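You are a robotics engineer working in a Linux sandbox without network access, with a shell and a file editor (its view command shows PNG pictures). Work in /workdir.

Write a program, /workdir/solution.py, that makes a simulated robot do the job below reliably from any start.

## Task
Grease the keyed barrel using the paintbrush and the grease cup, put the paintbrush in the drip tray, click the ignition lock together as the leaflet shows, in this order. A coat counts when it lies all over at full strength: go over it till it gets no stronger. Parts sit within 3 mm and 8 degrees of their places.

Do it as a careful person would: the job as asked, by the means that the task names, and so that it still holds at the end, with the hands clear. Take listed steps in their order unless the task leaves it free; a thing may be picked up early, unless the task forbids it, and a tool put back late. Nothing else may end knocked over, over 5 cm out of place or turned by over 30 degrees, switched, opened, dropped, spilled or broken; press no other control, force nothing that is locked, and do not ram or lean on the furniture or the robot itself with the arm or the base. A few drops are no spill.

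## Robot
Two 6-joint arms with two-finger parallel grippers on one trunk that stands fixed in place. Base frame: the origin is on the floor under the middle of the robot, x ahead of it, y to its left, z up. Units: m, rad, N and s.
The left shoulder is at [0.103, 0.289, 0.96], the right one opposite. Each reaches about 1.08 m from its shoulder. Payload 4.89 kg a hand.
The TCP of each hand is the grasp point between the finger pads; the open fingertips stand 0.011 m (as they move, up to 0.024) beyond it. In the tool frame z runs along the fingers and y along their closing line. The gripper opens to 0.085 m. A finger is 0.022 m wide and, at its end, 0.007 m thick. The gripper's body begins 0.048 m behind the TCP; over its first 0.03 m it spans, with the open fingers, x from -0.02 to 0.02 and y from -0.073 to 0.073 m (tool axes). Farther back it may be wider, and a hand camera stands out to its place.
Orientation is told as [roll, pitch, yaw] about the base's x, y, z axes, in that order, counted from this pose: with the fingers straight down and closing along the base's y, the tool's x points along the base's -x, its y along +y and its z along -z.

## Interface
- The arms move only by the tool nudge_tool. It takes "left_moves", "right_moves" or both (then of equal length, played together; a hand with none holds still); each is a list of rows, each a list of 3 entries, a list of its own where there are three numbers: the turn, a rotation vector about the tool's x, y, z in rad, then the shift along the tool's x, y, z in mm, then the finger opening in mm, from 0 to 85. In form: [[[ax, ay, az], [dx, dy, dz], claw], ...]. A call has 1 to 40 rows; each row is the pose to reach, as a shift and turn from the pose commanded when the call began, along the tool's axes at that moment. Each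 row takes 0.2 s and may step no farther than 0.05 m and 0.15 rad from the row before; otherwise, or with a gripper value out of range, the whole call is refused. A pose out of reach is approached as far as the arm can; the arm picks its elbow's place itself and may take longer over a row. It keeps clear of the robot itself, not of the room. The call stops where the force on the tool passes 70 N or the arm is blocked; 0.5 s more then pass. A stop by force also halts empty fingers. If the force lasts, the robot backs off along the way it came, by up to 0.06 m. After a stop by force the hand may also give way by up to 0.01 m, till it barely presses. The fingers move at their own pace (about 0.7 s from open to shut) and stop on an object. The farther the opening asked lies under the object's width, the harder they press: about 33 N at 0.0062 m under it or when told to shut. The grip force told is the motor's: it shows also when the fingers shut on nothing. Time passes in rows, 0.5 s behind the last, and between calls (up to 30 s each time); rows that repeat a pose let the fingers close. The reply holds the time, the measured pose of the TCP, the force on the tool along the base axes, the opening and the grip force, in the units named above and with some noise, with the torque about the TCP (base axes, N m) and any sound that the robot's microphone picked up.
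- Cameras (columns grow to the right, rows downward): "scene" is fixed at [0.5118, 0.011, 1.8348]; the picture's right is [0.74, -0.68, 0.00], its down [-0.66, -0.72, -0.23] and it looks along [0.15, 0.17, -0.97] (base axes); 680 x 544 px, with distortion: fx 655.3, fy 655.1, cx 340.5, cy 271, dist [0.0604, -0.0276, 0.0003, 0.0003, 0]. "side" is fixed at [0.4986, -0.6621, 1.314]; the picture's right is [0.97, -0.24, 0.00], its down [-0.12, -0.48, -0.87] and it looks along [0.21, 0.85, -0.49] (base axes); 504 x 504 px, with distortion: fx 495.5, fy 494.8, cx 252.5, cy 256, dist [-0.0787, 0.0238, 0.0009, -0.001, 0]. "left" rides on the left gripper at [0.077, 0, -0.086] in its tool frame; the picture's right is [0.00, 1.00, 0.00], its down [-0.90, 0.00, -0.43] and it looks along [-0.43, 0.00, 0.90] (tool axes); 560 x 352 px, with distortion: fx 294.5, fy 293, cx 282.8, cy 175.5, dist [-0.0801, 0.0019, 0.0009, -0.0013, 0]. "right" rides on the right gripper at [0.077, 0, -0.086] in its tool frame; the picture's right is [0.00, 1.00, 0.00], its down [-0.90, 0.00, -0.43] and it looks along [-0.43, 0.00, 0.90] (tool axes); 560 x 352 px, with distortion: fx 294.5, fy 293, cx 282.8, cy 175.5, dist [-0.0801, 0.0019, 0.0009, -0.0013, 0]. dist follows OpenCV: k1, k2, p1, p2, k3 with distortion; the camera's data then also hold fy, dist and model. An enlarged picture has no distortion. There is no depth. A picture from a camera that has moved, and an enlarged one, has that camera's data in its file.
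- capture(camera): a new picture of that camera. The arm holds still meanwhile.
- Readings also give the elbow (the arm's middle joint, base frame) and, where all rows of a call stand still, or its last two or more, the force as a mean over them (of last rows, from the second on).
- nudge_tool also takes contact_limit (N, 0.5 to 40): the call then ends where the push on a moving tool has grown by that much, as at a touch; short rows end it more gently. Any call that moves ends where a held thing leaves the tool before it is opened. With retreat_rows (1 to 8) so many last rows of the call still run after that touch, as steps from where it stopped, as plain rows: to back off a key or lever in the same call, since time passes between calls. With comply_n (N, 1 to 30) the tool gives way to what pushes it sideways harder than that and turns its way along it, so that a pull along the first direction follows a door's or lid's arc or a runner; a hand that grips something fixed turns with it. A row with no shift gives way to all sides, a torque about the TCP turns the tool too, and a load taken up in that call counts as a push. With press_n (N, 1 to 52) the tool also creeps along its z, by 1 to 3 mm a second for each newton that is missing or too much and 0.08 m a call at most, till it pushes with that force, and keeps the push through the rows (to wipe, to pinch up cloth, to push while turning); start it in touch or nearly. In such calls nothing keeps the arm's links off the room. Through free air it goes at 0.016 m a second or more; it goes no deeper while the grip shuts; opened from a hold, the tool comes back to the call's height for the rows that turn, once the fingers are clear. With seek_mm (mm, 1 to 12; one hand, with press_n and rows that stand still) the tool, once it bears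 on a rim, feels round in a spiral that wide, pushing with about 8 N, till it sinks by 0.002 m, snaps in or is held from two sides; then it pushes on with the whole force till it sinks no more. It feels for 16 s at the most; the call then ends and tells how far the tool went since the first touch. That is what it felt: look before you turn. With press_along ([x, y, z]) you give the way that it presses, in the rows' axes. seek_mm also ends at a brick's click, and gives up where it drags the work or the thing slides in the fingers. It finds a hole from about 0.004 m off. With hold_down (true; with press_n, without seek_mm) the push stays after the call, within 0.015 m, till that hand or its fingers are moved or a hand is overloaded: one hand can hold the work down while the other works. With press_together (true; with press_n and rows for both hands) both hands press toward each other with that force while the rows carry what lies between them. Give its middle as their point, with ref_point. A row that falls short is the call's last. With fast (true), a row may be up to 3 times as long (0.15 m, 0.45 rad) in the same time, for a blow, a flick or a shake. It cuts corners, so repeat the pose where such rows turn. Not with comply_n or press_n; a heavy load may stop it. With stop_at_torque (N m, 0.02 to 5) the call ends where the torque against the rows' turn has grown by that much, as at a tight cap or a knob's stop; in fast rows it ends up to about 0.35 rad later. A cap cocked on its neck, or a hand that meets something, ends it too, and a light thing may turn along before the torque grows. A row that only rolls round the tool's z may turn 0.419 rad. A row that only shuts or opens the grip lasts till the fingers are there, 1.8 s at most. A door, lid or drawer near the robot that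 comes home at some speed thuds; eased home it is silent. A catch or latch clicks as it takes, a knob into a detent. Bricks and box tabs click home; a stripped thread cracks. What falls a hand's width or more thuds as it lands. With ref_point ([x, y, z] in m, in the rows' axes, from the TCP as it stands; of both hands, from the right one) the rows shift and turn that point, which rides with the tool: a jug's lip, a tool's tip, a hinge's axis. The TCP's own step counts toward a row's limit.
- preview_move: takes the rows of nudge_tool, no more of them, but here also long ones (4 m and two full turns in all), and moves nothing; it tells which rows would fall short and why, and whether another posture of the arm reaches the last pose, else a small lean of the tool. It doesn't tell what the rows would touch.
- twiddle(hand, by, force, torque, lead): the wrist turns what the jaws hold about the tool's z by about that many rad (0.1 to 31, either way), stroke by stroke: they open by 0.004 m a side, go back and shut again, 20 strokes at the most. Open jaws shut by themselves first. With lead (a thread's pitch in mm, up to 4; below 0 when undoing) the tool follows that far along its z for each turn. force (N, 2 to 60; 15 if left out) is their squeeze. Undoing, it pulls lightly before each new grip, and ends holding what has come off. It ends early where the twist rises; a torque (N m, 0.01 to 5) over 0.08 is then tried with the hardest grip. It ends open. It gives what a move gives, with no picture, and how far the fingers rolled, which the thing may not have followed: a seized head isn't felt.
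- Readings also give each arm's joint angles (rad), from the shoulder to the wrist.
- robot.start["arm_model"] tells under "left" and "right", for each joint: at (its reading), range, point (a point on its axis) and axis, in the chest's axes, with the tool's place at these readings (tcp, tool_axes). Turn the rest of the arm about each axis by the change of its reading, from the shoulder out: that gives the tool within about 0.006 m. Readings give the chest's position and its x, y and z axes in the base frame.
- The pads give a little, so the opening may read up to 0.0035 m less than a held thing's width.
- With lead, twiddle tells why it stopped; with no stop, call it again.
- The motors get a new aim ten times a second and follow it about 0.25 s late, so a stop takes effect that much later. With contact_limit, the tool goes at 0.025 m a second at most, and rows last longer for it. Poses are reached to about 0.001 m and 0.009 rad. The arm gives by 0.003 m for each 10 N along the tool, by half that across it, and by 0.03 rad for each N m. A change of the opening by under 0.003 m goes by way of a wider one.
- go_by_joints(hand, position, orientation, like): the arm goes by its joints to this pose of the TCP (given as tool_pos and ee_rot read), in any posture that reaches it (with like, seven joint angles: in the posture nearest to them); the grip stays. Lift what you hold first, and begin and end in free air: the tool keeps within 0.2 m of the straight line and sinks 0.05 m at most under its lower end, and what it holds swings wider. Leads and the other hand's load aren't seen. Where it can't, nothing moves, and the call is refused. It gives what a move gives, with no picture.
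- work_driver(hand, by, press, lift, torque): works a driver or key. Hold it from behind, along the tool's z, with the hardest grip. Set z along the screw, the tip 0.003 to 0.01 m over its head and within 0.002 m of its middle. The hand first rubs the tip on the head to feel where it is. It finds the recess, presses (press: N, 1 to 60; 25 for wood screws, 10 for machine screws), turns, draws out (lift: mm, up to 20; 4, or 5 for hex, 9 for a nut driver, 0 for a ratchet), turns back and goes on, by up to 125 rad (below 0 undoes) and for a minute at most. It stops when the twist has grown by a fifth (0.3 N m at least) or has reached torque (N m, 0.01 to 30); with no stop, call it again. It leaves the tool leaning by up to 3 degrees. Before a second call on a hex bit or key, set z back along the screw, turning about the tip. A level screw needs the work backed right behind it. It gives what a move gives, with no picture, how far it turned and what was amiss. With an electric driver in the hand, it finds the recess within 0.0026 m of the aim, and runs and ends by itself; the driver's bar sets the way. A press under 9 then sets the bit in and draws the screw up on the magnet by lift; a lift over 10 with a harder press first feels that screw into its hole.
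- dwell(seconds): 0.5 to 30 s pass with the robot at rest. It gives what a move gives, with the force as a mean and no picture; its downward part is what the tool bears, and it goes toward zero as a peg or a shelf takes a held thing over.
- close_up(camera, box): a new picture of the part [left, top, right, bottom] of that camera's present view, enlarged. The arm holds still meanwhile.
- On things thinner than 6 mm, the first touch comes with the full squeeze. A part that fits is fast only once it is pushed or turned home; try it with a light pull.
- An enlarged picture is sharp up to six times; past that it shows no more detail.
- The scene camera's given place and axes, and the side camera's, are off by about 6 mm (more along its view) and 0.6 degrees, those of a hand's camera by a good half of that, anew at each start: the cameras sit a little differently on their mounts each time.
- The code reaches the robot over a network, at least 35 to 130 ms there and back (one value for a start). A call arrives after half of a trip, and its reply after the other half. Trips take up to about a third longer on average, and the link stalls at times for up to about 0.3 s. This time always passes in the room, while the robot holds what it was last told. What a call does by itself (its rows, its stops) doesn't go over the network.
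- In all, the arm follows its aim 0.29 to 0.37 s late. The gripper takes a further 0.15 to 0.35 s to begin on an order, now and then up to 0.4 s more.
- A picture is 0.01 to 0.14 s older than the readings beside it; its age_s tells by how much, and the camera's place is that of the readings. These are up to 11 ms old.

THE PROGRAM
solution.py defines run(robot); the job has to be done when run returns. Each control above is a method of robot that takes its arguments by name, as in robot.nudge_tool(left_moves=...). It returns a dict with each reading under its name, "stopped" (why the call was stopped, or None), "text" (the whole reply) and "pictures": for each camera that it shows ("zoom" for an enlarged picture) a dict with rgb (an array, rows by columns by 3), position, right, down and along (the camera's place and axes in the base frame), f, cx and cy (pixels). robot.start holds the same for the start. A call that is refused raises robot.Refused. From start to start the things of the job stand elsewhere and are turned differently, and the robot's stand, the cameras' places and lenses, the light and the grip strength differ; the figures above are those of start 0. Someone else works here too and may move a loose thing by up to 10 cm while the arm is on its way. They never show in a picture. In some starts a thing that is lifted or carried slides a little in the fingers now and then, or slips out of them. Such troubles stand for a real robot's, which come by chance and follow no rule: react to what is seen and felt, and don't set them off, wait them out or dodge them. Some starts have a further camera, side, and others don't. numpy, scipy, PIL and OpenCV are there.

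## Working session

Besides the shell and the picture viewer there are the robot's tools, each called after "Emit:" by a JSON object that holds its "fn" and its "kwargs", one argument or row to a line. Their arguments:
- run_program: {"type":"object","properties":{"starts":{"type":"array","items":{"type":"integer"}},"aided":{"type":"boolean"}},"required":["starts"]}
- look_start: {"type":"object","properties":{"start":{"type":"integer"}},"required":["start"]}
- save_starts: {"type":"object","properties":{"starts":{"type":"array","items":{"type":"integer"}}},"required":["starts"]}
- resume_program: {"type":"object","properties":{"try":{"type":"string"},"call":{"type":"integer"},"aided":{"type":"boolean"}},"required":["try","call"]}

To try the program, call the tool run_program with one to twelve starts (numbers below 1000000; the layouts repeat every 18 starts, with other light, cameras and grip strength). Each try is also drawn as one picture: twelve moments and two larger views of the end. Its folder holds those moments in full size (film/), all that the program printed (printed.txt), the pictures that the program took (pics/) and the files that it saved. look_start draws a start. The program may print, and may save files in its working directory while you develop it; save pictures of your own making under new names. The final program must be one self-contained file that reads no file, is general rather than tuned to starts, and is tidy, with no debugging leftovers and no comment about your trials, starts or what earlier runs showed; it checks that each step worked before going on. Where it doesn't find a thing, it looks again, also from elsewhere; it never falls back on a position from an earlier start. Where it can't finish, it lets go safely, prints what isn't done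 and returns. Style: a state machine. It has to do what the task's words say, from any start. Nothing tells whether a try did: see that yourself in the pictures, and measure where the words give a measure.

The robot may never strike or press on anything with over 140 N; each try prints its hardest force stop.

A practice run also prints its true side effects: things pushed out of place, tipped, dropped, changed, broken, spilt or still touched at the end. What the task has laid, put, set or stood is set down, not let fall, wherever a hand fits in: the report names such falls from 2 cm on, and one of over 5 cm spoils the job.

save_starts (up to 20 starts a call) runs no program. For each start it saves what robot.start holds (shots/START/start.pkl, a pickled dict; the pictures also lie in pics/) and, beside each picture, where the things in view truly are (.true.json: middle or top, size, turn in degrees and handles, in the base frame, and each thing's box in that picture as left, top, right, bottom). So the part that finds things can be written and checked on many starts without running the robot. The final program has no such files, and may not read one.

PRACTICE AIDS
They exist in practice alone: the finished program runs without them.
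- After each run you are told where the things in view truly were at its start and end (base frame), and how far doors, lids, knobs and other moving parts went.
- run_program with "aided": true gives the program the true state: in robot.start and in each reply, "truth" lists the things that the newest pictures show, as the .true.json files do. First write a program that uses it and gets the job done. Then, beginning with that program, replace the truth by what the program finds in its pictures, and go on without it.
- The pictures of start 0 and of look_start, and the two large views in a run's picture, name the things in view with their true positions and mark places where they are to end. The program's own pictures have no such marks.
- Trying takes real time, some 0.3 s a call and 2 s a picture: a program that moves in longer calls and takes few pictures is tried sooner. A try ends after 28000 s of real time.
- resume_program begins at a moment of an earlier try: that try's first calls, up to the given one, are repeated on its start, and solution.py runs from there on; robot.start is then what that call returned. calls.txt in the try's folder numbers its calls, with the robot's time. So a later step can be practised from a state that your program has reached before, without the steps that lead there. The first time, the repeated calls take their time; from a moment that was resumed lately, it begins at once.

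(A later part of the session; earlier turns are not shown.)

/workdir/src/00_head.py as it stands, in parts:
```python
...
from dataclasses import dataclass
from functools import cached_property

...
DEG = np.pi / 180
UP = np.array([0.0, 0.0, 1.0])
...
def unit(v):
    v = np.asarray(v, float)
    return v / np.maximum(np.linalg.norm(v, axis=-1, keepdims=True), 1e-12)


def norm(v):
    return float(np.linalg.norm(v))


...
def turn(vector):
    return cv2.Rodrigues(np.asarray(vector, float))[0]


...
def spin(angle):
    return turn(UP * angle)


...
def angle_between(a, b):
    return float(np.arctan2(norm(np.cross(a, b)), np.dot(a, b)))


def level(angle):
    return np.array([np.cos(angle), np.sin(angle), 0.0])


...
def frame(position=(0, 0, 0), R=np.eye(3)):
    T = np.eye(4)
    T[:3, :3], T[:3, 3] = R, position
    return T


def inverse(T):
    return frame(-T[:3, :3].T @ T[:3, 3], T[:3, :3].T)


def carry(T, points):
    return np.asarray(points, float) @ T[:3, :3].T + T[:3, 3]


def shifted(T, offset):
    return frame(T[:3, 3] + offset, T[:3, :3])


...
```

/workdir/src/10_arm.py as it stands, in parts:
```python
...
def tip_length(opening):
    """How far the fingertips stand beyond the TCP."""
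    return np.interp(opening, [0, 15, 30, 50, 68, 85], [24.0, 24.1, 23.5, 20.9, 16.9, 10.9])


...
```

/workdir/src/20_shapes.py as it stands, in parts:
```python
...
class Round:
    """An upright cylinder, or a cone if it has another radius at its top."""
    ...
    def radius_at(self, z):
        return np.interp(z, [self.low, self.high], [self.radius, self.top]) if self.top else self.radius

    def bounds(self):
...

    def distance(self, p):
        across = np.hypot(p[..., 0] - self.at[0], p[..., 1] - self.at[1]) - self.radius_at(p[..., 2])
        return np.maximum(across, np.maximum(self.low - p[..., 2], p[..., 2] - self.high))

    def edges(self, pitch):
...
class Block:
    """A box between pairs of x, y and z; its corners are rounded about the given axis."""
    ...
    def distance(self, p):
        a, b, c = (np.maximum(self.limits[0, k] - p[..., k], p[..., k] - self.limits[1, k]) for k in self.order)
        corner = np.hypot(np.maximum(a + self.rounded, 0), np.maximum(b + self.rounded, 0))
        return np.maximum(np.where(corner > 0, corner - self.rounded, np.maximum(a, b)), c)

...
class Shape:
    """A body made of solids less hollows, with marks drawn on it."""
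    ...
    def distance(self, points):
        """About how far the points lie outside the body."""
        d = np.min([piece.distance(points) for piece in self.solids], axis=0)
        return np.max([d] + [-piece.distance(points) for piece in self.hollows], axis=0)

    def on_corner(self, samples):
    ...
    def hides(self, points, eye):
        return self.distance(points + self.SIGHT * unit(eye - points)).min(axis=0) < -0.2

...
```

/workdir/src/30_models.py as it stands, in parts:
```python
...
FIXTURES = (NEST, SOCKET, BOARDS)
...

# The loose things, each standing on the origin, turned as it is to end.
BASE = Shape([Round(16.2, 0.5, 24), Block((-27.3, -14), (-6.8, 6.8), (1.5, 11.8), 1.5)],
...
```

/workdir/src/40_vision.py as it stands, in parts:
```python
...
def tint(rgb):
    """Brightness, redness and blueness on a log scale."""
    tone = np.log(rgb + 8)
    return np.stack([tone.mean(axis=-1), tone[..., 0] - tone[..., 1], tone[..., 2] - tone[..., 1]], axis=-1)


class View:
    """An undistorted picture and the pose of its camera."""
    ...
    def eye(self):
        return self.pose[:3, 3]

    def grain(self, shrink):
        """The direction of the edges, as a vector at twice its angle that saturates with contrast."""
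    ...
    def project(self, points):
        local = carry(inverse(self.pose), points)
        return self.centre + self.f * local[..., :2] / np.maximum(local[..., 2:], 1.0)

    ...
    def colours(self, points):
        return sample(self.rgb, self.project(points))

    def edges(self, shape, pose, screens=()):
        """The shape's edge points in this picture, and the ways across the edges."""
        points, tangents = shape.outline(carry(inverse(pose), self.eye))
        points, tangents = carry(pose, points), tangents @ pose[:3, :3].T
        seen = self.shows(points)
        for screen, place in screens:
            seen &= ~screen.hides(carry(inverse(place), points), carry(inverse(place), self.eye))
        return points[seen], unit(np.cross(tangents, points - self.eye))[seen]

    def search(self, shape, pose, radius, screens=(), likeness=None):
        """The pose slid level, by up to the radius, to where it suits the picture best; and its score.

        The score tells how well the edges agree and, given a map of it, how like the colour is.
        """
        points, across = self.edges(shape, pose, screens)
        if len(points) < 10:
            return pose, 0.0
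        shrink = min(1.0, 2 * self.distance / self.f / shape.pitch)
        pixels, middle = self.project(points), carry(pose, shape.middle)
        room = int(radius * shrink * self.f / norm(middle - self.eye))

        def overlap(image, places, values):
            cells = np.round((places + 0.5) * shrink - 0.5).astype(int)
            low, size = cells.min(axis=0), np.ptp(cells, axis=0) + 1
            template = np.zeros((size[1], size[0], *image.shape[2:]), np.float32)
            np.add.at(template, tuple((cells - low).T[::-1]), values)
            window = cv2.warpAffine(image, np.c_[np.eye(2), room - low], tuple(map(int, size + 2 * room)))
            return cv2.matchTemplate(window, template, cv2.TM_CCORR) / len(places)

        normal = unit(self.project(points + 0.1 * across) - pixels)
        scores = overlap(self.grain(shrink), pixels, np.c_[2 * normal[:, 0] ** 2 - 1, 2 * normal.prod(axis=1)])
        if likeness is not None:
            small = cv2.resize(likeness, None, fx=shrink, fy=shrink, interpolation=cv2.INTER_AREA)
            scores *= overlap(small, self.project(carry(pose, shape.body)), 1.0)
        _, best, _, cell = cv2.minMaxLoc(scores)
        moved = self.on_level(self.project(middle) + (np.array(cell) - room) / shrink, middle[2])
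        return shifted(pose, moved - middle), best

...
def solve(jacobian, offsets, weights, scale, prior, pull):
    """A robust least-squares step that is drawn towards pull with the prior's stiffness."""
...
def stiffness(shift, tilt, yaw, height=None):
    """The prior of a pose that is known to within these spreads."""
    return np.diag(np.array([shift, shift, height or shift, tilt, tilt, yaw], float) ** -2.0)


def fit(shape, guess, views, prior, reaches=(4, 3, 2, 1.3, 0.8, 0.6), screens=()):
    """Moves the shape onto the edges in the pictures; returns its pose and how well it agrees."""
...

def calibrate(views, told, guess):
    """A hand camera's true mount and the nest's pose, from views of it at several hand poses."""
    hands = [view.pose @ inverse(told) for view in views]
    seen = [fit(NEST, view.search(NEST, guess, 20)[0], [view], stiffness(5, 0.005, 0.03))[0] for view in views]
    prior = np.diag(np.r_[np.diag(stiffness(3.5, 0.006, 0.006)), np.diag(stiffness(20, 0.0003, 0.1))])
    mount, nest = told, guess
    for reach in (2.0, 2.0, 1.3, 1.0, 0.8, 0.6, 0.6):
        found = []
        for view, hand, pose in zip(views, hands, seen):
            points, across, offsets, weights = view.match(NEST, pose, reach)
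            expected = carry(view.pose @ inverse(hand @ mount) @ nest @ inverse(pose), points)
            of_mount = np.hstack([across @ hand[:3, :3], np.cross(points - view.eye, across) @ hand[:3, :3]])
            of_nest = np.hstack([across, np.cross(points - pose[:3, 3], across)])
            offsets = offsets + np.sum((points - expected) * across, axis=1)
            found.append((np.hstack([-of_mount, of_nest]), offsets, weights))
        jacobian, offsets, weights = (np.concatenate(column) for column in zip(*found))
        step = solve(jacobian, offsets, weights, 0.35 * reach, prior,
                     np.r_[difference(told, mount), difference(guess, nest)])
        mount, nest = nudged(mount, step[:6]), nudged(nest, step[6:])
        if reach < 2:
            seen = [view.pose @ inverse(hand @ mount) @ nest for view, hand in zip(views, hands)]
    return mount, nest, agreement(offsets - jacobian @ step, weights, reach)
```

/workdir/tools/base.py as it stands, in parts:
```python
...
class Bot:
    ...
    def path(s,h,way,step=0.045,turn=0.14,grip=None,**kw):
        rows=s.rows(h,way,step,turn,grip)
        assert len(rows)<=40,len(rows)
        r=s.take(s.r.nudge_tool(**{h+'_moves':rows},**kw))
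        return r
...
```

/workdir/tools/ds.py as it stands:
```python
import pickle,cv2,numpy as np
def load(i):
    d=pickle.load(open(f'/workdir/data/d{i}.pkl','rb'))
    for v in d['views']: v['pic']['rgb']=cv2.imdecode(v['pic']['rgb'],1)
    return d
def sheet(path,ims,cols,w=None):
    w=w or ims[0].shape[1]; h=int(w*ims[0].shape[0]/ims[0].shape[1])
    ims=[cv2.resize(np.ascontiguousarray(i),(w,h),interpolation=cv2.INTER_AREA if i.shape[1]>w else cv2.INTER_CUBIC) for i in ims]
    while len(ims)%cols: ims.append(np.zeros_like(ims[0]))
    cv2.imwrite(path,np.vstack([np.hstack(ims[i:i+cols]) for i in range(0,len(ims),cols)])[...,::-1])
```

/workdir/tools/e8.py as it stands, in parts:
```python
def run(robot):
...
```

View /workdir/tmp/a.png

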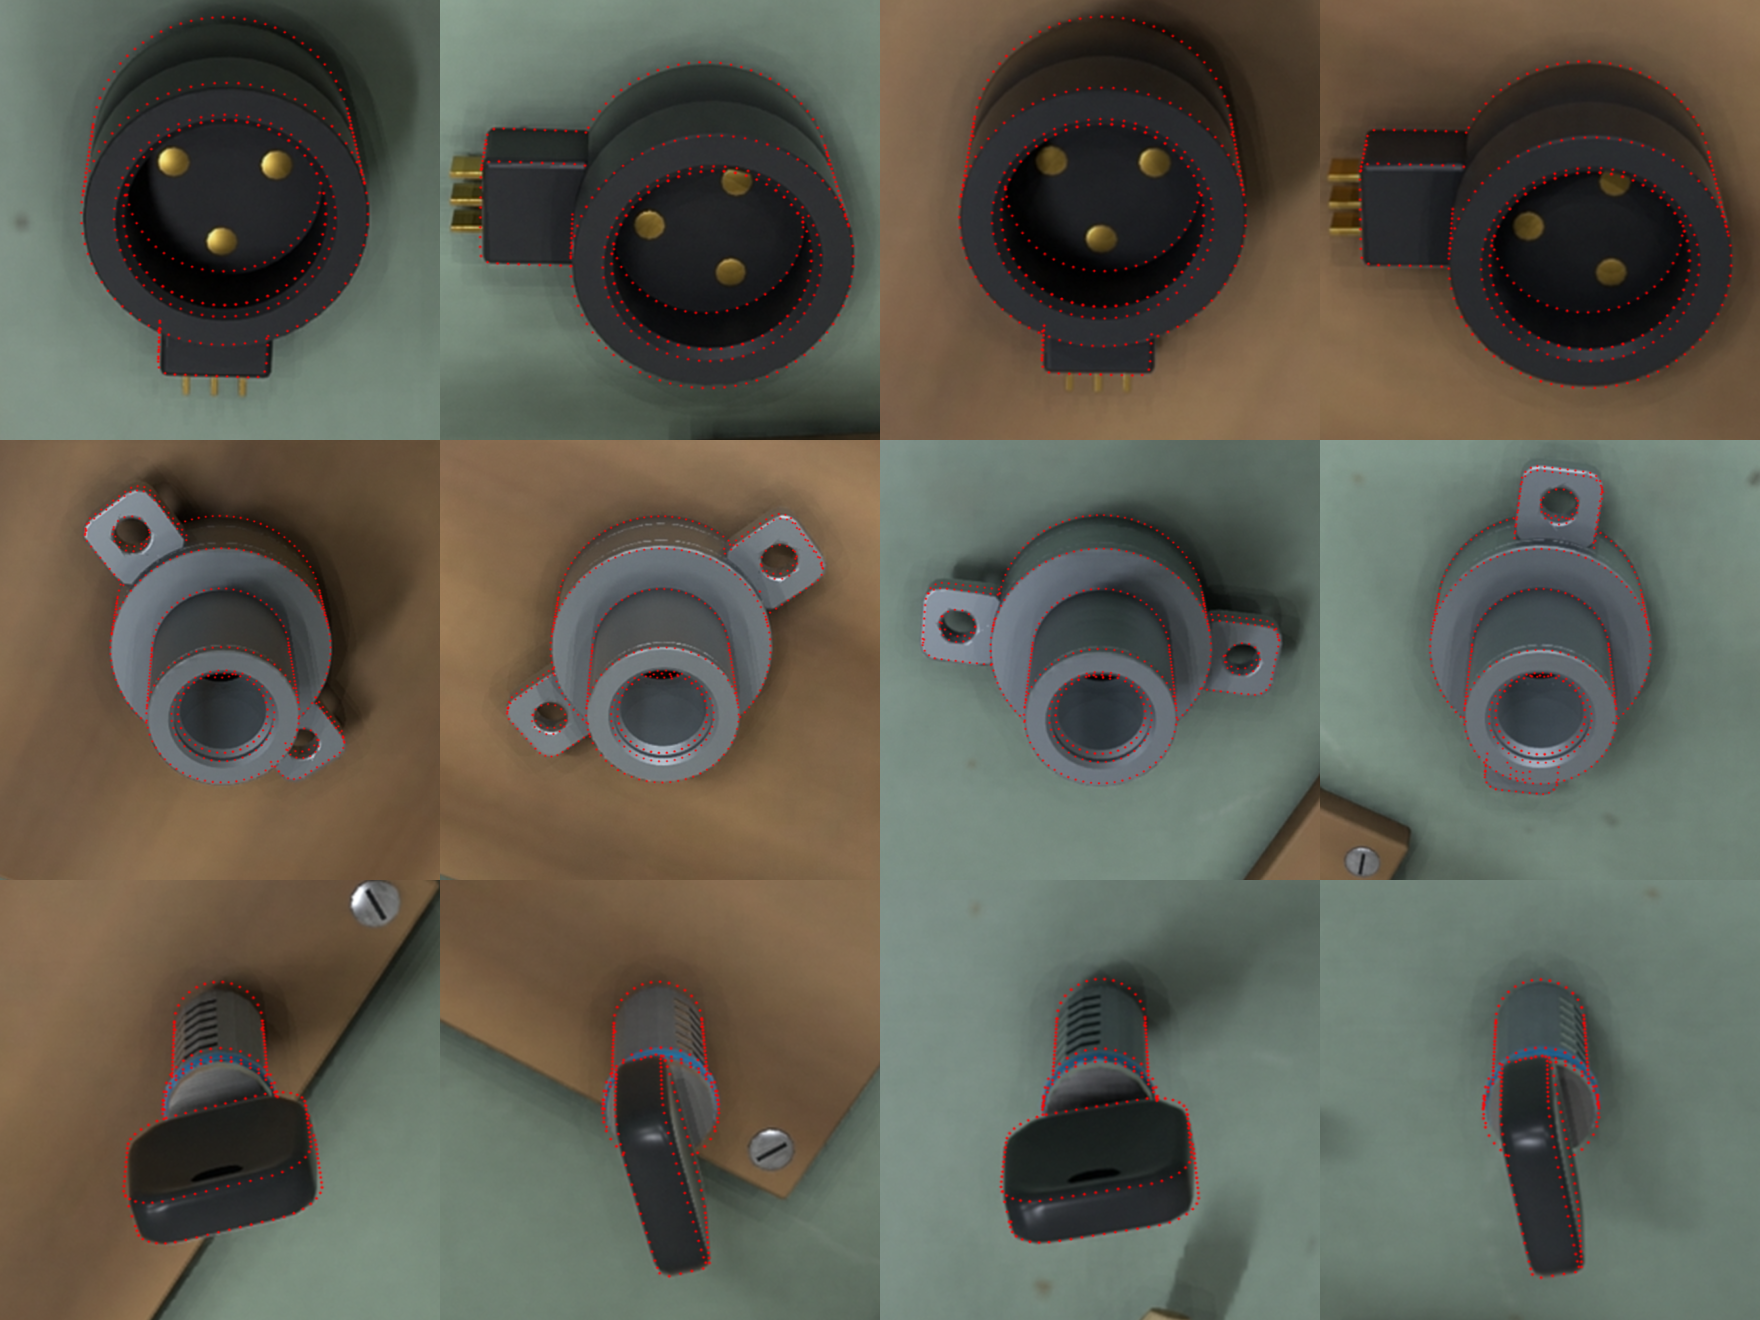

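```bash
cd /workdir; python3 - <<'E'
s=open('src/30_models.py').read()
a=s.index('# The loose things')
s=s[:a]+'''TABLE = Shape([Block((-215, 400), (-900, 900), (-30, 0))], pitch=100)
BACKDROP = Shape([Block((0, 600), (-260, 250), (-100, 0))], pitch=100)
BACKDROP_AT = frame((165, 0, 0), turn([0, -58 * DEG, 0]))
NEXT_STATION = Shape([Block((75, 300), (295, 600), (0, 24)), Block((225, 400), (270, 600), (0, 85))], pitch=100)

# The loose things, each standing on the origin, turned as it is to end.
BASE = Shape([Round(16.2, 0.5, 24), Block((-27.3, -14), (-6.8, 6.8), (1.5, 11.6)),
              Block((-31, -27), (-4, 4), (4.5, 8.5))],
             [Round(11.5, 14, 23), Round(11.5, 23, 24, top=12.5)])
ROTOR = Shape([Round(10, 0, 1.5, top=11), Round(11, 1.5, 18)], [Round(6.5, 14, 17), Round(6.5, 17, 18, top=7.5)],
              [Round(11, 5, 5)])
RING = Shape([Round(14, 0, 8)], [Round(11.5, 0, 7.2), Round(11.5, 7.2, 8, top=12.3)])
HOUSING = Shape([Round(19.6, 0, 16.8), Round(12.2, 16.8, 41.6), Block((-7, 7), (-32.3, 32.3), (11, 12.8), 3)],
                [Round(16.8, 0, 13), Round(7.1, 13, 40), Round(7.1, 40, 41.6, top=8.2),
                 Round(3.2, 11, 12.8, at=(0, 26)), Round(3.2, 11, 12.8, at=(0, -26))])
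CAP = Shape([Round(15.1, 0, 11)], [Round(12.6, 0, 8), Round(8.1, 8, 9.8), Round(8.1, 9.8, 11, top=9.3)])
BARREL = Shape([Round(6.5, 2.5, 29.3), Round(7.5, 29.3, 32.8), Block((-2.2, 2.2), (-1.2, 1.2), (0, 2.5)),
                Block((-11.1, 11.1), (-2.9, 2.9), (36.5, 58.5), 5.5, axis=1)])
CUP = Shape([Round(42, 0, 52, top=44.3)], [Round(42, 38, 52, top=43.3)], pitch=2.5)
TRAY = Shape([Block((-29, 29), (-149, 149), (2, 14), 10)], [Block((-26, 26), (-146, 146), (4, 14), 8)], pitch=3.0)
BRUSH = Shape([Round(4.2, 0, 18), Round(4, 18, 48), Round(4.4, 48, 261, top=2.4)], pitch=2.0)


@lru_cache(maxsize=None)
def hand_shape(opening):
    """The gripper with its camera, in the tool's frame."""
    tip, solids = tip_length(opening), []
    for side, (width, inner, outer, back, front) in itertools.product((1, -1), (
            (11, 0, 7, 37, 0), (7.5, 7, 14, 40, 6.5), (14, 1, 32, 56, 39), (14, 1, 42, 72, 56))):
        across = sorted(side * (opening / 2 + np.array([inner, outer])))
        solids.append(Block((-width, width), across, (tip - back, tip - front), 2, axis=1))
    solids += [Block((-20, 20), (-70, 70), (-95, -52), 12, axis=0), Round(38, -200, -100),
               Block((-55, -31), (-18, 18), (-122, -82)), Block((62, 98), (-16, 16), (-126, -82), 12, axis=1)]
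    return Shape(solids, pitch=3.5)


@dataclass
class Grip:
    """A way to hold a thing: across a width, between two heights, at one of these yaws."""
    width: float
    low: float
    high: float
    yaws: np.ndarray
    cost: float = 0.0


@dataclass(eq=False)
class Thing:
    """A loose thing, how it looks and is held, and where it is believed to be."""
    name: str
    shape: Shape
    colour: tuple       # its tint against that of the bench
    spread: tuple
    period: float       # the yaw after which it looks the same; 0 if it is round
    step: float         # the finest turn that a search has to try
    tilts: tuple = (0, 90 * DEG, 180 * DEG)
    grips: tuple = ()
    seat: float = None  # the height of its foot in the finished lock
    snaps: bool = False
    pose: np.ndarray = None

    @property
    def middle(self):
        return carry(self.pose, self.shape.middle)

    def attitudes(self, tilts, roll):
        """The turns that it may have at these tilts; off the vertical, a roll apart about its axis."""
        for tilt in tilts:
            headings = np.arange(0, 359 * DEG, self.step / max(np.sin(tilt), 1e-3))
            yaws = np.arange(0, max(self.period - DEG, DEG), self.step if len(headings) == 1 else roll)
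            for heading, yaw in itertools.product(headings, yaws):
                yield turn(level(heading) * tilt) @ spin(heading + yaw)

    def placed(self, middle, attitude):
        return frame(middle - attitude @ self.shape.middle, attitude)


def lock_parts():
    """The parts in the order of the leaflet."""
    any_yaw, flats = np.arange(0, 360, 15) * DEG, np.arange(11.25, 360, 22.5) * DEG
    key_flats, key_edges = np.array([0, 180]) * DEG, np.array([90, 270]) * DEG
    return [
        Thing("switch base", BASE, (-1.15, 0.1, 0.13), (0.5, 0.09, 0.12), 360 * DEG, 24 * DEG,
              grips=(Grip(32.4, 1, 24, flats),), seat=10),
        Thing("contact rotor", ROTOR, (0.2, 0.13, 0.06), (0.4, 0.06, 0.06), 0, 30 * DEG,
              grips=(Grip(22, 1.5, 18, any_yaw),), seat=24),
        Thing("detent ring", RING, (-0.3, 0.3, -0.65), (0.5, 0.17, 0.45), 0, 30 * DEG, tilts=(0, 90 * DEG),
              grips=(Grip(28, 0, 8, any_yaw),), seat=34),
        Thing("ignition housing", HOUSING, (-0.3, 0.06, 0.12), (0.9, 0.05, 0.06), 180 * DEG, 20 * DEG,
              grips=(Grip(24.4, 17, 41.5, flats), Grip(39.2, 0, 16.5, flats, 1.0)), seat=29, snaps=True),
        Thing("face cap", CAP, (-0.1, 0.12, 0.06), (0.8, 0.06, 0.06), 0, 30 * DEG,
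              grips=(Grip(30.2, 0, 11, any_yaw),), seat=63, snaps=True),
        Thing("keyed barrel", BARREL, (-0.85, 0.07, 0.1), (0.5, 0.08, 0.1), 180 * DEG, 20 * DEG, tilts=(0, 90 * DEG),
              grips=(Grip(6.4, 38, 58, key_flats), Grip(22.6, 42, 53, key_edges, 1.0)), seat=39, snaps=True)]


def grease_kit():
    """The cup, the tray and the brush."""
    return [Thing("grease cup", CUP, (-0.75, 0.22, -0.65), (0.6, 0.25, 0.5), 0, 30 * DEG, tilts=(0,)),
            Thing("drip tray", TRAY, (-0.05, 0.09, 0.1), (0.6, 0.06, 0.07), 180 * DEG, 3 * DEG, tilts=(0,)),
            Thing("paintbrush", BRUSH, (-0.1, 0.33, -1.1), (0.5, 0.2, 0.7), 0, 3 * DEG, tilts=(90 * DEG,))]


'''
open('src/30_models.py','w').write(s)
s=open('src/00_head.py').read()
s=s.replace("from functools import cached_property","from functools import cached_property, lru_cache")
open('src/00_head.py','w').write(s)
s=open('src/40_vision.py').read()
s=s.replace('''    def search(self, shape, pose, radius, screens=(), likeness=None):''','''    def search(self, shape, pose, radius, screens=(), likeness=None, coarse=1.0):''')
s=s.replace("shrink = min(1.0, 2 * self.distance / self.f / shape.pitch)","shrink = min(1.0, 2 * self.distance / self.f / shape.pitch / coarse)")
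s=s.replace('''        for screen, place in screens:
            seen &= ~screen.hides(carry(inverse(place), points), carry(inverse(place), self.eye))
''','''        for screen, place in screens:
            seen &= ~screen.hides(carry(inverse(place), points), carry(inverse(place), self.eye))
''')
a=s.index('def calibrate(')
s=s[:a]+'''def score(shape, pose, views, screens=()):
    return float(np.mean([view.search(shape, pose, 0, screens)[1] for view in views]))


def recognise(shape, guesses, views, radius, prior, screens=()):
    """The pose that suits the views best, starting within the radius of one of the guesses; and its score."""
    tried = []
    for guess in guesses:
        middle, normal, pull, total = carry(guess, shape.middle), 0.003 * np.eye(3), np.zeros(3), 0.0
        for view in views:
            slid, value = view.search(shape, guess, radius, coarse=1.5)
            shift = slid[:3, 3] - guess[:3, 3]
            ray = unit(middle + shift - view.eye)
            across = np.eye(3) - np.outer(ray, ray)
            normal, pull, total = normal + across, pull + across @ shift, total + value
        tried.append((total, shifted(guess, np.linalg.solve(normal, pull))))
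    tried.sort(key=lambda entry: -entry[0])
    poses = [fit(shape, pose, views, prior, screens=screens)[0] for _, pose in tried[:5]]
    return max(((pose, score(shape, pose, views, screens)) for pose in poses), key=lambda entry: entry[1])


'''+s[a:]
open('src/40_vision.py','w').write(s)
E
cat > src/50_bench.py <<'E'
# ---------------------------------------------------------------- the bench

BENCH_HEIGHT = 740.0
WORK_AREA = np.array([[-215.0, -255.0], [195.0, 420.0]])
FAR = 12.0


def gaps(points, obstacles):
    """The least distance, up to FAR, from the points to each obstacle."""
    found = []
    for shape, pose in obstacles:
        local = (points - pose[:3, 3]) @ pose[:3, :3]
        near = local[np.all((local > shape.low - FAR) & (local < shape.high + FAR), axis=1)]
        found.append(min(FAR, shape.distance(near).min()) if len(near) else FAR)
    return np.array(found or [FAR])


def tilt_of(pose):
    return angle_between(pose[:3, 2], UP)


class Bench:
    """What is known about the bench and the things on it."""

    def __init__(self):
        self.nest = None
        self.parts, self.barrel = (parts := lock_parts()), parts[-1]
        self.cup, self.tray, self.brush = grease_kit()
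        self.things = [self.cup, self.tray, self.brush, *self.parts]
        self.fitted = []

    def at(self, x, y, z=0.0):
        return carry(self.nest, (x, y, z))

    def grid(self, low, high, pitch):
        return np.array([self.at(x, y) for x in np.arange(low[0], high[0], pitch)
                         for y in np.arange(low[1], high[1], pitch)])

    def fixtures(self):
        return [(shape, self.nest) for shape in (TABLE, *FIXTURES)]

    def loose(self, *without):
        return [thing for thing in self.things if thing.pose is not None and thing not in without]

    def obstacles(self, *without):
        keep_out = [(BACKDROP, self.nest @ BACKDROP_AT), (NEXT_STATION, self.nest)]
        return self.fixtures() + keep_out + [(thing.shape, thing.pose) for thing in self.loose(*without)]

    def screens(self, point, *without):
        """What stands near enough to the point to hide something there."""
        return [(thing.shape, thing.pose) for thing in self.loose(self.tray, *without)
                if norm(thing.middle - point) < thing.shape.radius + 45]

    def rested(self, thing, pose, way):
        """The pose moved along the upward way till the thing just lies on what is under it."""
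        supports = self.fixtures() + [(t.shape, t.pose) for t in (self.tray,) if t.pose is not None and t is not thing]
        points, pose = thing.shape.samples[:, :3], shifted(pose, 24 * way / way[2])
        for _ in range(8):
            pose = shifted(pose, -way * gaps(carry(pose, points), supports).min())
        return pose

    def bench_tint(self, view):
        return np.median(tint(view.colours(self.grid((-200, 40), (-90, 400), 6))), axis=0)

    def likeness(self, view, thing):
        """How like the thing's colour each pixel is; nothing counts beyond the work area or on other things."""
        off = (tint(cv2.GaussianBlur(view.rgb, (0, 0), 1)) - self.bench_tint(view) - thing.colour) / thing.spread
        (x0, y0), (x1, y1) = WORK_AREA
        areas = [([self.at(x0, y0), self.at(x1, y0), self.at(x1, y1), self.at(x0, y1)], 1.0),
                 ([self.at(85, 300), self.at(x1, 300), self.at(x1, y1), self.at(85, y1)], 0.3)]
        areas += [(carry(other.pose, other.shape.samples[:, :3]), 0.3) for other in self.loose(thing, self.tray)]
        mask = np.zeros(view.rgb.shape[:2], np.float32)
        for points, value in areas:
            cv2.fillConvexPoly(mask, cv2.convexHull(view.project(points).astype(np.int32)), value)
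        return (mask / (1 + np.sum(off ** 2, axis=2) ** 2)).astype(np.float32)

    def scan(self, view, thing):
        """Where the thing may be in a view of the whole work area, the likeliest first."""
        shape, likeness, tried = thing.shape, self.likeness(view, thing), []
        size = np.ptp(WORK_AREA, axis=0)
        cell = size / ((3, 4) if shape.high[2] < 60 and shape.radius < 100 else (1, 1))
        for attitude in thing.attitudes(thing.tilts, 90 * DEG):
            lift = 4 - ((shape.body - shape.middle) @ attitude[2]).min()
            for x, y in itertools.product(*(np.arange(*span) for span in zip(WORK_AREA[0] + cell / 2, WORK_AREA[1], cell))):
                guess = thing.placed(self.at(x, y, lift), attitude)
                tried.append(view.search(shape, guess, max(cell) / 2, likeness=likeness, coarse=2.0))
        spots = []
        for pose, _ in sorted(tried, key=lambda entry: -entry[1]):
            near = sum(norm(carry(pose, shape.middle) - carry(spot, shape.middle)) < 20 for spot in spots)
            if near < 2 and len(spots) < 10:
                spots.append(pose)
        found = []
        for pose in spots:
            pose = self.rested(thing, pose, unit(view.eye - carry(pose, shape.middle)))
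            prior = stiffness(4, 0.2 if thing in self.parts else 0.003, 0.2, height=1)
            pose = fit(shape, pose, [view], prior, shape.pitch * np.array([3, 2.3, 1.5, 1]))[0]
            found.append(view.search(shape, pose, 0, likeness=likeness))
        return sorted(found, key=lambda entry: -entry[1])


E
cat > tmp/t13.py <<'E'
import sys; sys.path.insert(0,'/workdir/tools')
from lib import *
M=pickle.load(open('data/mosaics.pkl','rb')); R=[]
for i,(pic,pose,n,tr) in enumerate(M):
    if len(sys.argv)>1 and i%2!=int(sys.argv[1]): continue
    v=View(pic,pose,1100); b=Bench(); b.nest=n; line=f'{i:2d} '
    for th in b.things:
        t0=time.time(); C=b.scan(v,th); th.pose=C[0][0]; t=tr[th.name]; c=1000*np.array(t.get('centre') or t['top'])
        ok=[norm((carry(p,th.shape.middle)-c)[:2])<12 for p,_ in C]
        good=max([sc for (p,sc),o in zip(C,ok) if o]+[0]); bad=([(sc,carry(p,th.shape.middle)-n[:3,3]) for (p,sc),o in zip(C,ok) if not o]+[(0,[0,0])])[0]
        line+=f"|{th.name[-4:]} {good:.2f}/{bad[0]:.2f} e{norm(th.middle-c):.0f} t{tilt_of(th.pose)/DEG:.0f}"+(f"!({bad[1][0]:.0f},{bad[1][1]:.0f})" if good<bad[0]*1.3 else '')+(f' {time.time()-t0:.1f}s' if i==0 else '')
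    print(line,flush=True); pickle.dump([t.pose for t in b.things],open(f'data/scan{i}.pkl','wb'))
E
export OMP_NUM_THREADS=1 OPENBLAS_NUM_THREADS=1; time (python3 tmp/t13.py 0 > tmp/o0 & python3 tmp/t13.py 1 > tmp/o1; wait); sort -n tmp/o0 tmp/o1
```

```text
 0 | cup 0.60/0.06 e1 t0 1.1s|tray 0.78/0.20 e2 t0 2.9s|rush 0.57/0.27 e13 t90 5.2s|base 0.43/0.15 e3 t3 17.8s|otor 0.78/0.31 e4 t8 2.7s|ring 0.57/0.39 e4 t7 2.0s|sing 0.60/0.22 e3 t0 12.2s| cap 0.75/0.45 e2 t10 2.4s|rrel 0.41/0.31 e4 t2 7.1s
 1 | cup 0.58/0.07 e1 t0|tray 0.75/0.14 e4 t0|rush 0.60/0.43 e13 t90|base 0.41/0.09 e3 t1|otor 0.85/0.25 e1 t174|ring 0.58/0.40 e2 t3|sing 0.35/0.25 e4 t1| cap 0.52/0.42 e5 t3!(28,4)|rrel 0.43/0.27 e3 t1
 2 | cup 0.58/0.07 e0 t0|tray 0.71/0.15 e3 t0|rush 0.58/0.14 e4 t90|base 0.42/0.27 e4 t1|otor 0.68/0.20 e2 t179|ring 0.48/0.43 e5 t12!(-112,-106)|sing 0.35/0.21 e3 t2| cap 0.35/0.40 e205 t95!(28,2)|rrel 0.31/0.25 e3 t2!(109,-200)
 3 | cup 0.60/0.07 e1 t0|tray 0.69/0.12 e4 t0|rush 0.54/0.45 e13 t90!(-121,-97)|base 0.52/0.44 e1 t3!(-168,-110)|otor 0.32/0.19 e1 t91|ring 0.73/0.31 e2 t1|sing 0.56/0.26 e2 t1| cap 0.28/0.31 e88 t94!(29,10)|rrel 0.36/0.31 e2 t1!(82,51)
 4 | cup 0.58/0.06 e1 t0|tray 0.74/0.18 e3 t0|rush 0.53/0.33 e13 t90|base 0.46/0.08 e2 t3|otor 0.85/0.23 e1 t173|ring 0.60/0.39 e3 t2|sing 0.47/0.28 e2 t1| cap 0.60/0.44 e9 t4|rrel 0.33/0.27 e3 t2!(82,52)
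 5 | cup 0.62/0.11 e0 t0|tray 0.71/0.17 e3 t0|rush 0.55/0.44 e22 t90!(-120,-127)|base 0.44/0.20 e1 t1|otor 0.44/0.26 e2 t86|ring 0.69/0.39 e1 t3|sing 0.47/0.29 e1 t1| cap 0.55/0.44 e4 t2!(172,233)|rrel 0.22/0.26 e28 t2!(-20,21)
 6 | cup 0.61/0.10 e1 t0|tray 0.73/0.13 e2 t0|rush 0.61/0.45 e13 t90|base 0.58/0.14 e2 t4|otor 0.35/0.13 e3 t97|ring 0.64/0.33 e2 t1|sing 0.49/0.20 e2 t1| cap 0.61/0.29 e3 t1|rrel 0.37/0.27 e1 t2
 7 | cup 0.64/0.06 e1 t0|tray 0.71/0.19 e3 t0|rush 0.58/0.45 e13 t90!(-121,-126)|base 0.41/0.41 e2 t0!(23,-44)|otor 0.73/0.21 e1 t9|ring 0.64/0.34 e1 t2|sing 0.44/0.21 e2 t1| cap 0.61/0.38 e2 t1|rrel 0.28/0.30 e271 t4!(84,-218)
 8 | cup 0.60/0.07 e2 t0|tray 0.67/0.21 e5 t0|rush 0.50/0.37 e13 t90|base 0.49/0.12 e1 t4|otor 0.87/0.25 e1 t174|ring 0.43/0.35 e4 t9!(-80,193)|sing 0.59/0.37 e1 t0| cap 0.62/0.41 e0 t7|rrel 0.34/0.27 e2 t1!(91,69)
 9 | cup 0.61/0.11 e1 t0|tray 0.76/0.18 e3 t0|rush 0.61/0.18 e13 t90|base 0.44/0.07 e3 t1|otor 0.43/0.24 e1 t92|ring 0.71/0.42 e1 t8|sing 0.53/0.21 e3 t0| cap 0.00/0.44 e476 t89!(177,-166)|rrel 0.39/0.29 e3 t2
10 | cup 0.60/0.08 e1 t0|tray 0.63/0.18 e2 t0|rush 0.58/0.50 e14 t90!(-119,-102)|base 0.53/0.46 e2 t4!(-192,10)|otor 0.82/0.22 e2 t174|ring 0.65/0.33 e2 t2|sing 0.42/0.25 e2 t1| cap 0.38/0.34 e2 t13!(82,39)|rrel 0.32/0.21 e3 t1
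11 | cup 0.61/0.07 e1 t0|tray 0.70/0.15 e4 t0|rush 0.54/0.44 e13 t90!(-122,-95)|base 0.43/0.29 e6 t3|otor 0.76/0.20 e4 t9|ring 0.70/0.41 e3 t1|sing 0.53/0.22 e2 t2| cap 0.48/0.48 e392 t78!(68,-166)|rrel 0.17/0.31 e254 t6!(72,-227)
12 | cup 0.64/0.07 e0 t0|tray 0.73/0.19 e3 t0|rush 0.59/0.43 e13 t90|base 0.45/0.27 e2 t1|otor 0.86/0.25 e2 t172|ring 0.61/0.34 e1 t5|sing 0.44/0.21 e3 t1| cap 0.54/0.34 e2 t1|rrel 0.43/0.25 e2 t1
13 | cup 0.59/0.08 e0 t0|tray 0.69/0.23 e4 t0|rush 0.58/0.45 e14 t90!(-119,-111)|base 0.42/0.08 e2 t2|otor 0.84/0.11 e2 t174|ring 0.63/0.32 e3 t8|sing 0.35/0.20 e3 t6| cap 0.68/0.39 e1 t2|rrel 0.33/0.22 e3 t1
14 | cup 0.57/0.08 e0 t0|tray 0.73/0.23 e3 t0|rush 0.51/0.16 e13 t90|base 0.55/0.12 e3 t3|otor 0.77/0.34 e2 t8|ring 0.44/0.40 e5 t2!(-112,-67)|sing 0.44/0.26 e2 t0| cap 0.72/0.41 e2 t4|rrel 0.36/0.27 e3 t0!(90,56)
15 | cup 0.60/0.07 e1 t0|tray 0.67/0.14 e2 t0|rush 0.53/0.41 e13 t90|base 0.40/0.25 e3 t1|otor 0.83/0.19 e2 t172|ring 0.63/0.40 e3 t5|sing 0.42/0.28 e3 t1| cap 0.61/0.38 e3 t1|rrel 0.24/0.24 e2 t0!(126,-191)
16 | cup 0.59/0.06 e1 t0|tray 0.65/0.23 e5 t0|rush 0.60/0.44 e13 t90|base 0.43/0.23 e2 t2|otor 0.74/0.33 e1 t8|ring 0.68/0.34 e1 t1|sing 0.33/0.22 e1 t1| cap 0.60/0.38 e1 t1|rrel 0.35/0.27 e1 t1
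17 | cup 0.60/0.05 e1 t0|tray 0.73/0.19 e5 t0|rush 0.61/0.42 e13 t90|base 0.50/0.16 e1 t4|otor 0.74/0.36 e1 t9|ring 0.64/0.38 e0 t1|sing 0.33/0.22 e1 t2| cap 0.53/0.46 e2 t2!(175,-198)|rrel 0.30/0.30 e1 t2!(83,-232)
real	7m55.205s
user	15m34.166s
sys	0m2.949s
```

```bash
cd /workdir; export OMP_NUM_THREADS=1 OPENBLAS_NUM_THREADS=1; cat > tmp/p.py <<'E'
import sys; sys.path.insert(0,'/workdir/tools')
from lib import *
import cProfile,pstats
pic,pose,n,tr=pickle.load(open('data/mosaics.pkl','rb'))[0]
v=View(pic,pose,1100); b=Bench(); b.nest=n
cProfile.run('b.scan(v,b.parts[3]);b.scan(v,b.parts[5])','tmp/prof'); pstats.Stats('tmp/prof').sort_stats('cumtime').print_stats(22)
E
python3 tmp/p.py | cut -c1-150 | tail -30
```

```text
         1407294 function calls in 28.587 seconds

   Ordered by: cumulative time
   List reduced from 237 to 22 due to restriction <22>

   ncalls  tottime  percall  cumtime  percall filename:lineno(function)
        1    0.000    0.000   28.587   28.587 {built-in method builtins.exec}
        1    0.001    0.001   28.587   28.587 <string>:1(<module>)
        2    0.043    0.022   28.586   14.293 /workdir/src/50_bench.py:77(scan)
     1208    0.206    0.000   26.507    0.022 /workdir/src/40_vision.py:71(search)
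     1288    0.141    0.000   10.824    0.008 /workdir/src/40_vision.py:62(edges)
     1288    0.217    0.000    9.860    0.008 /workdir/src/20_shapes.py:120(outline)
     2416    0.484    0.000    9.377    0.004 /workdir/src/40_vision.py:83(overlap)
     1288    0.488    0.000    7.223    0.006 /workdir/src/20_shapes.py:117(hides)
     1525    0.128    0.000    6.700    0.004 /workdir/src/20_shapes.py:105(distance)
     2416    6.119    0.003    6.119    0.003 {matchTemplate}
     1210    5.182    0.004    5.182    0.004 {resize}
     6091    4.416    0.001    4.602    0.001 /workdir/src/20_shapes.py:34(distance)
     8908    0.327    0.000    1.477    0.000 /workdir/src/20_shapes.py:3(line_samples)
     2592    0.913    0.000    1.435    0.001 /workdir/src/20_shapes.py:64(distance)
     2576    0.192    0.000    1.359    0.001 /workdir/src/20_shapes.py:42(flanks)
    32902    1.336    0.000    1.336    0.000 {method 'reduce' of 'numpy.ufunc' objects}
     2416    1.230    0.001    1.230    0.001 {warpAffine}
       20    0.006    0.000    1.110    0.056 /workdir/src/40_vision.py:156(fit)
     6366    0.402    0.000    1.077    0.000 /workdir/src/40_vision.py:51(project)
       80    0.049    0.001    0.970    0.012 /workdir/src/40_vision.py:100(match)
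     1878    0.130    0.000    0.854    0.000 /workdir/src/20_shapes.py:77(flanks)
    38326    0.765    0.000    0.802    0.000 /workdir/src/00_head.py:76(carry)
```

```bash
cd /workdir; export OMP_NUM_THREADS=1 OPENBLAS_NUM_THREADS=1; python3 - <<'E'
s=open('src/40_vision.py').read()
s=s.replace("def overlap(image, places, values):","def overlap(image, scale, places, values):")
s=s.replace("np.c_[np.eye(2), room - low]","np.c_[scale * np.eye(2), room - low]")
s=s.replace("overlap(self.grain(shrink), pixels,","overlap(self.grain(shrink), 1.0, pixels,")
s=s.replace('''            small = cv2.resize(likeness, None, fx=shrink, fy=shrink, interpolation=cv2.INTER_AREA)
            scores *= overlap(small, self''','''            scores *= overlap(likeness, shrink, self''')
open('src/40_vision.py','w').write(s)
s=open('src/20_shapes.py').read()
s=s.replace('''        return np.interp(z, [self.low, self.high], [self.radius, self.top]) if self.top else self.radius
''','''        if self.top is None:
            return self.radius
        return self.radius + (self.top - self.radius) * np.clip((z - self.low) / (self.high - self.low), 0, 1)
''')
s=s.replace('''    def distance(self, p):
        across = np.hypot(p[..., 0] - self.at[0], p[..., 1] - self.at[1]) - self.radius_at(p[..., 2])
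        return np.maximum(across, np.maximum(self.low - p[..., 2], p[..., 2] - self.high))
''','''    def distance(self, p):
        across = np.sqrt((p[0] - self.at[0]) ** 2 + (p[1] - self.at[1]) ** 2) - self.radius_at(p[2])
        return np.maximum(across, np.maximum(self.low - p[2], p[2] - self.high))
''')
s=s.replace('''        a, b, c = (np.maximum(self.limits[0, k] - p[..., k], p[..., k] - self.limits[1, k]) for k in self.order)
        corner = np.hypot(np.maximum(a + self.rounded, 0), np.maximum(b + self.rounded, 0))
''','''        low, high = self.limits.tolist()
        a, b, c = (np.maximum(low[k] - p[k], p[k] - high[k]) for k in self.order)
        corner = np.sqrt(np.maximum(a + self.rounded, 0) ** 2 + np.maximum(b + self.rounded, 0) ** 2)
''')
s=s.replace('''        d = np.min([piece.distance(points) for piece in self.solids], axis=0)
        return np.max([d] + [-piece.distance(points) for piece in self.hollows], axis=0)
''','''        p = np.ascontiguousarray(np.moveaxis(points, -1, 0), np.float32)
        outside = reduce(np.minimum, (piece.distance(p) for piece in self.solids))
        return reduce(np.maximum, (-piece.distance(p) for piece in self.hollows), outside)
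''')
open('src/20_shapes.py','w').write(s)
s=open('src/00_head.py').read()
s=s.replace("cached_property, lru_cache","cached_property, lru_cache, reduce")
s=s.replace("    return v / np.maximum(np.linalg.norm(v, axis=-1, keepdims=True), 1e-12)","    return v / np.sqrt((v * v).sum(axis=-1, keepdims=True) + 1e-24)")
open('src/00_head.py','w').write(s)
E
python3 tmp/p.py | cut -c1-150 | tail -30 | head -22
```

```text
         1370651 function calls in 18.684 seconds

   Ordered by: cumulative time
   List reduced from 239 to 22 due to restriction <22>

   ncalls  tottime  percall  cumtime  percall filename:lineno(function)
        1    0.000    0.000   18.684   18.684 {built-in method builtins.exec}
        1    0.001    0.001   18.684   18.684 <string>:1(<module>)
        2    0.045    0.023   18.683    9.341 /workdir/src/50_bench.py:77(scan)
     1208    0.194    0.000   16.879    0.014 /workdir/src/40_vision.py:71(search)
     2416    0.475    0.000    9.757    0.004 /workdir/src/40_vision.py:83(overlap)
     2416    6.399    0.003    6.399    0.003 {matchTemplate}
     1288    0.144    0.000    5.680    0.004 /workdir/src/40_vision.py:62(edges)
     1288    0.197    0.000    4.757    0.004 /workdir/src/20_shapes.py:124(outline)
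     1288    0.450    0.000    2.205    0.002 /workdir/src/20_shapes.py:121(hides)
     1525    0.030    0.000    1.739    0.001 /workdir/src/20_shapes.py:108(distance)
     3050    0.094    0.000    1.484    0.000 {built-in method _functools.reduce}
     8908    0.336    0.000    1.409    0.000 /workdir/src/20_shapes.py:3(line_samples)
     2576    0.204    0.000    1.349    0.001 /workdir/src/20_shapes.py:44(flanks)
     2416    1.271    0.001    1.271    0.001 {warpAffine}
     6366    0.403    0.000    1.056    0.000 /workdir/src/40_vision.py:51(project)
    29852    1.017    0.000    1.017    0.000 {method 'reduce' of 'numpy.ufunc' objects}
```

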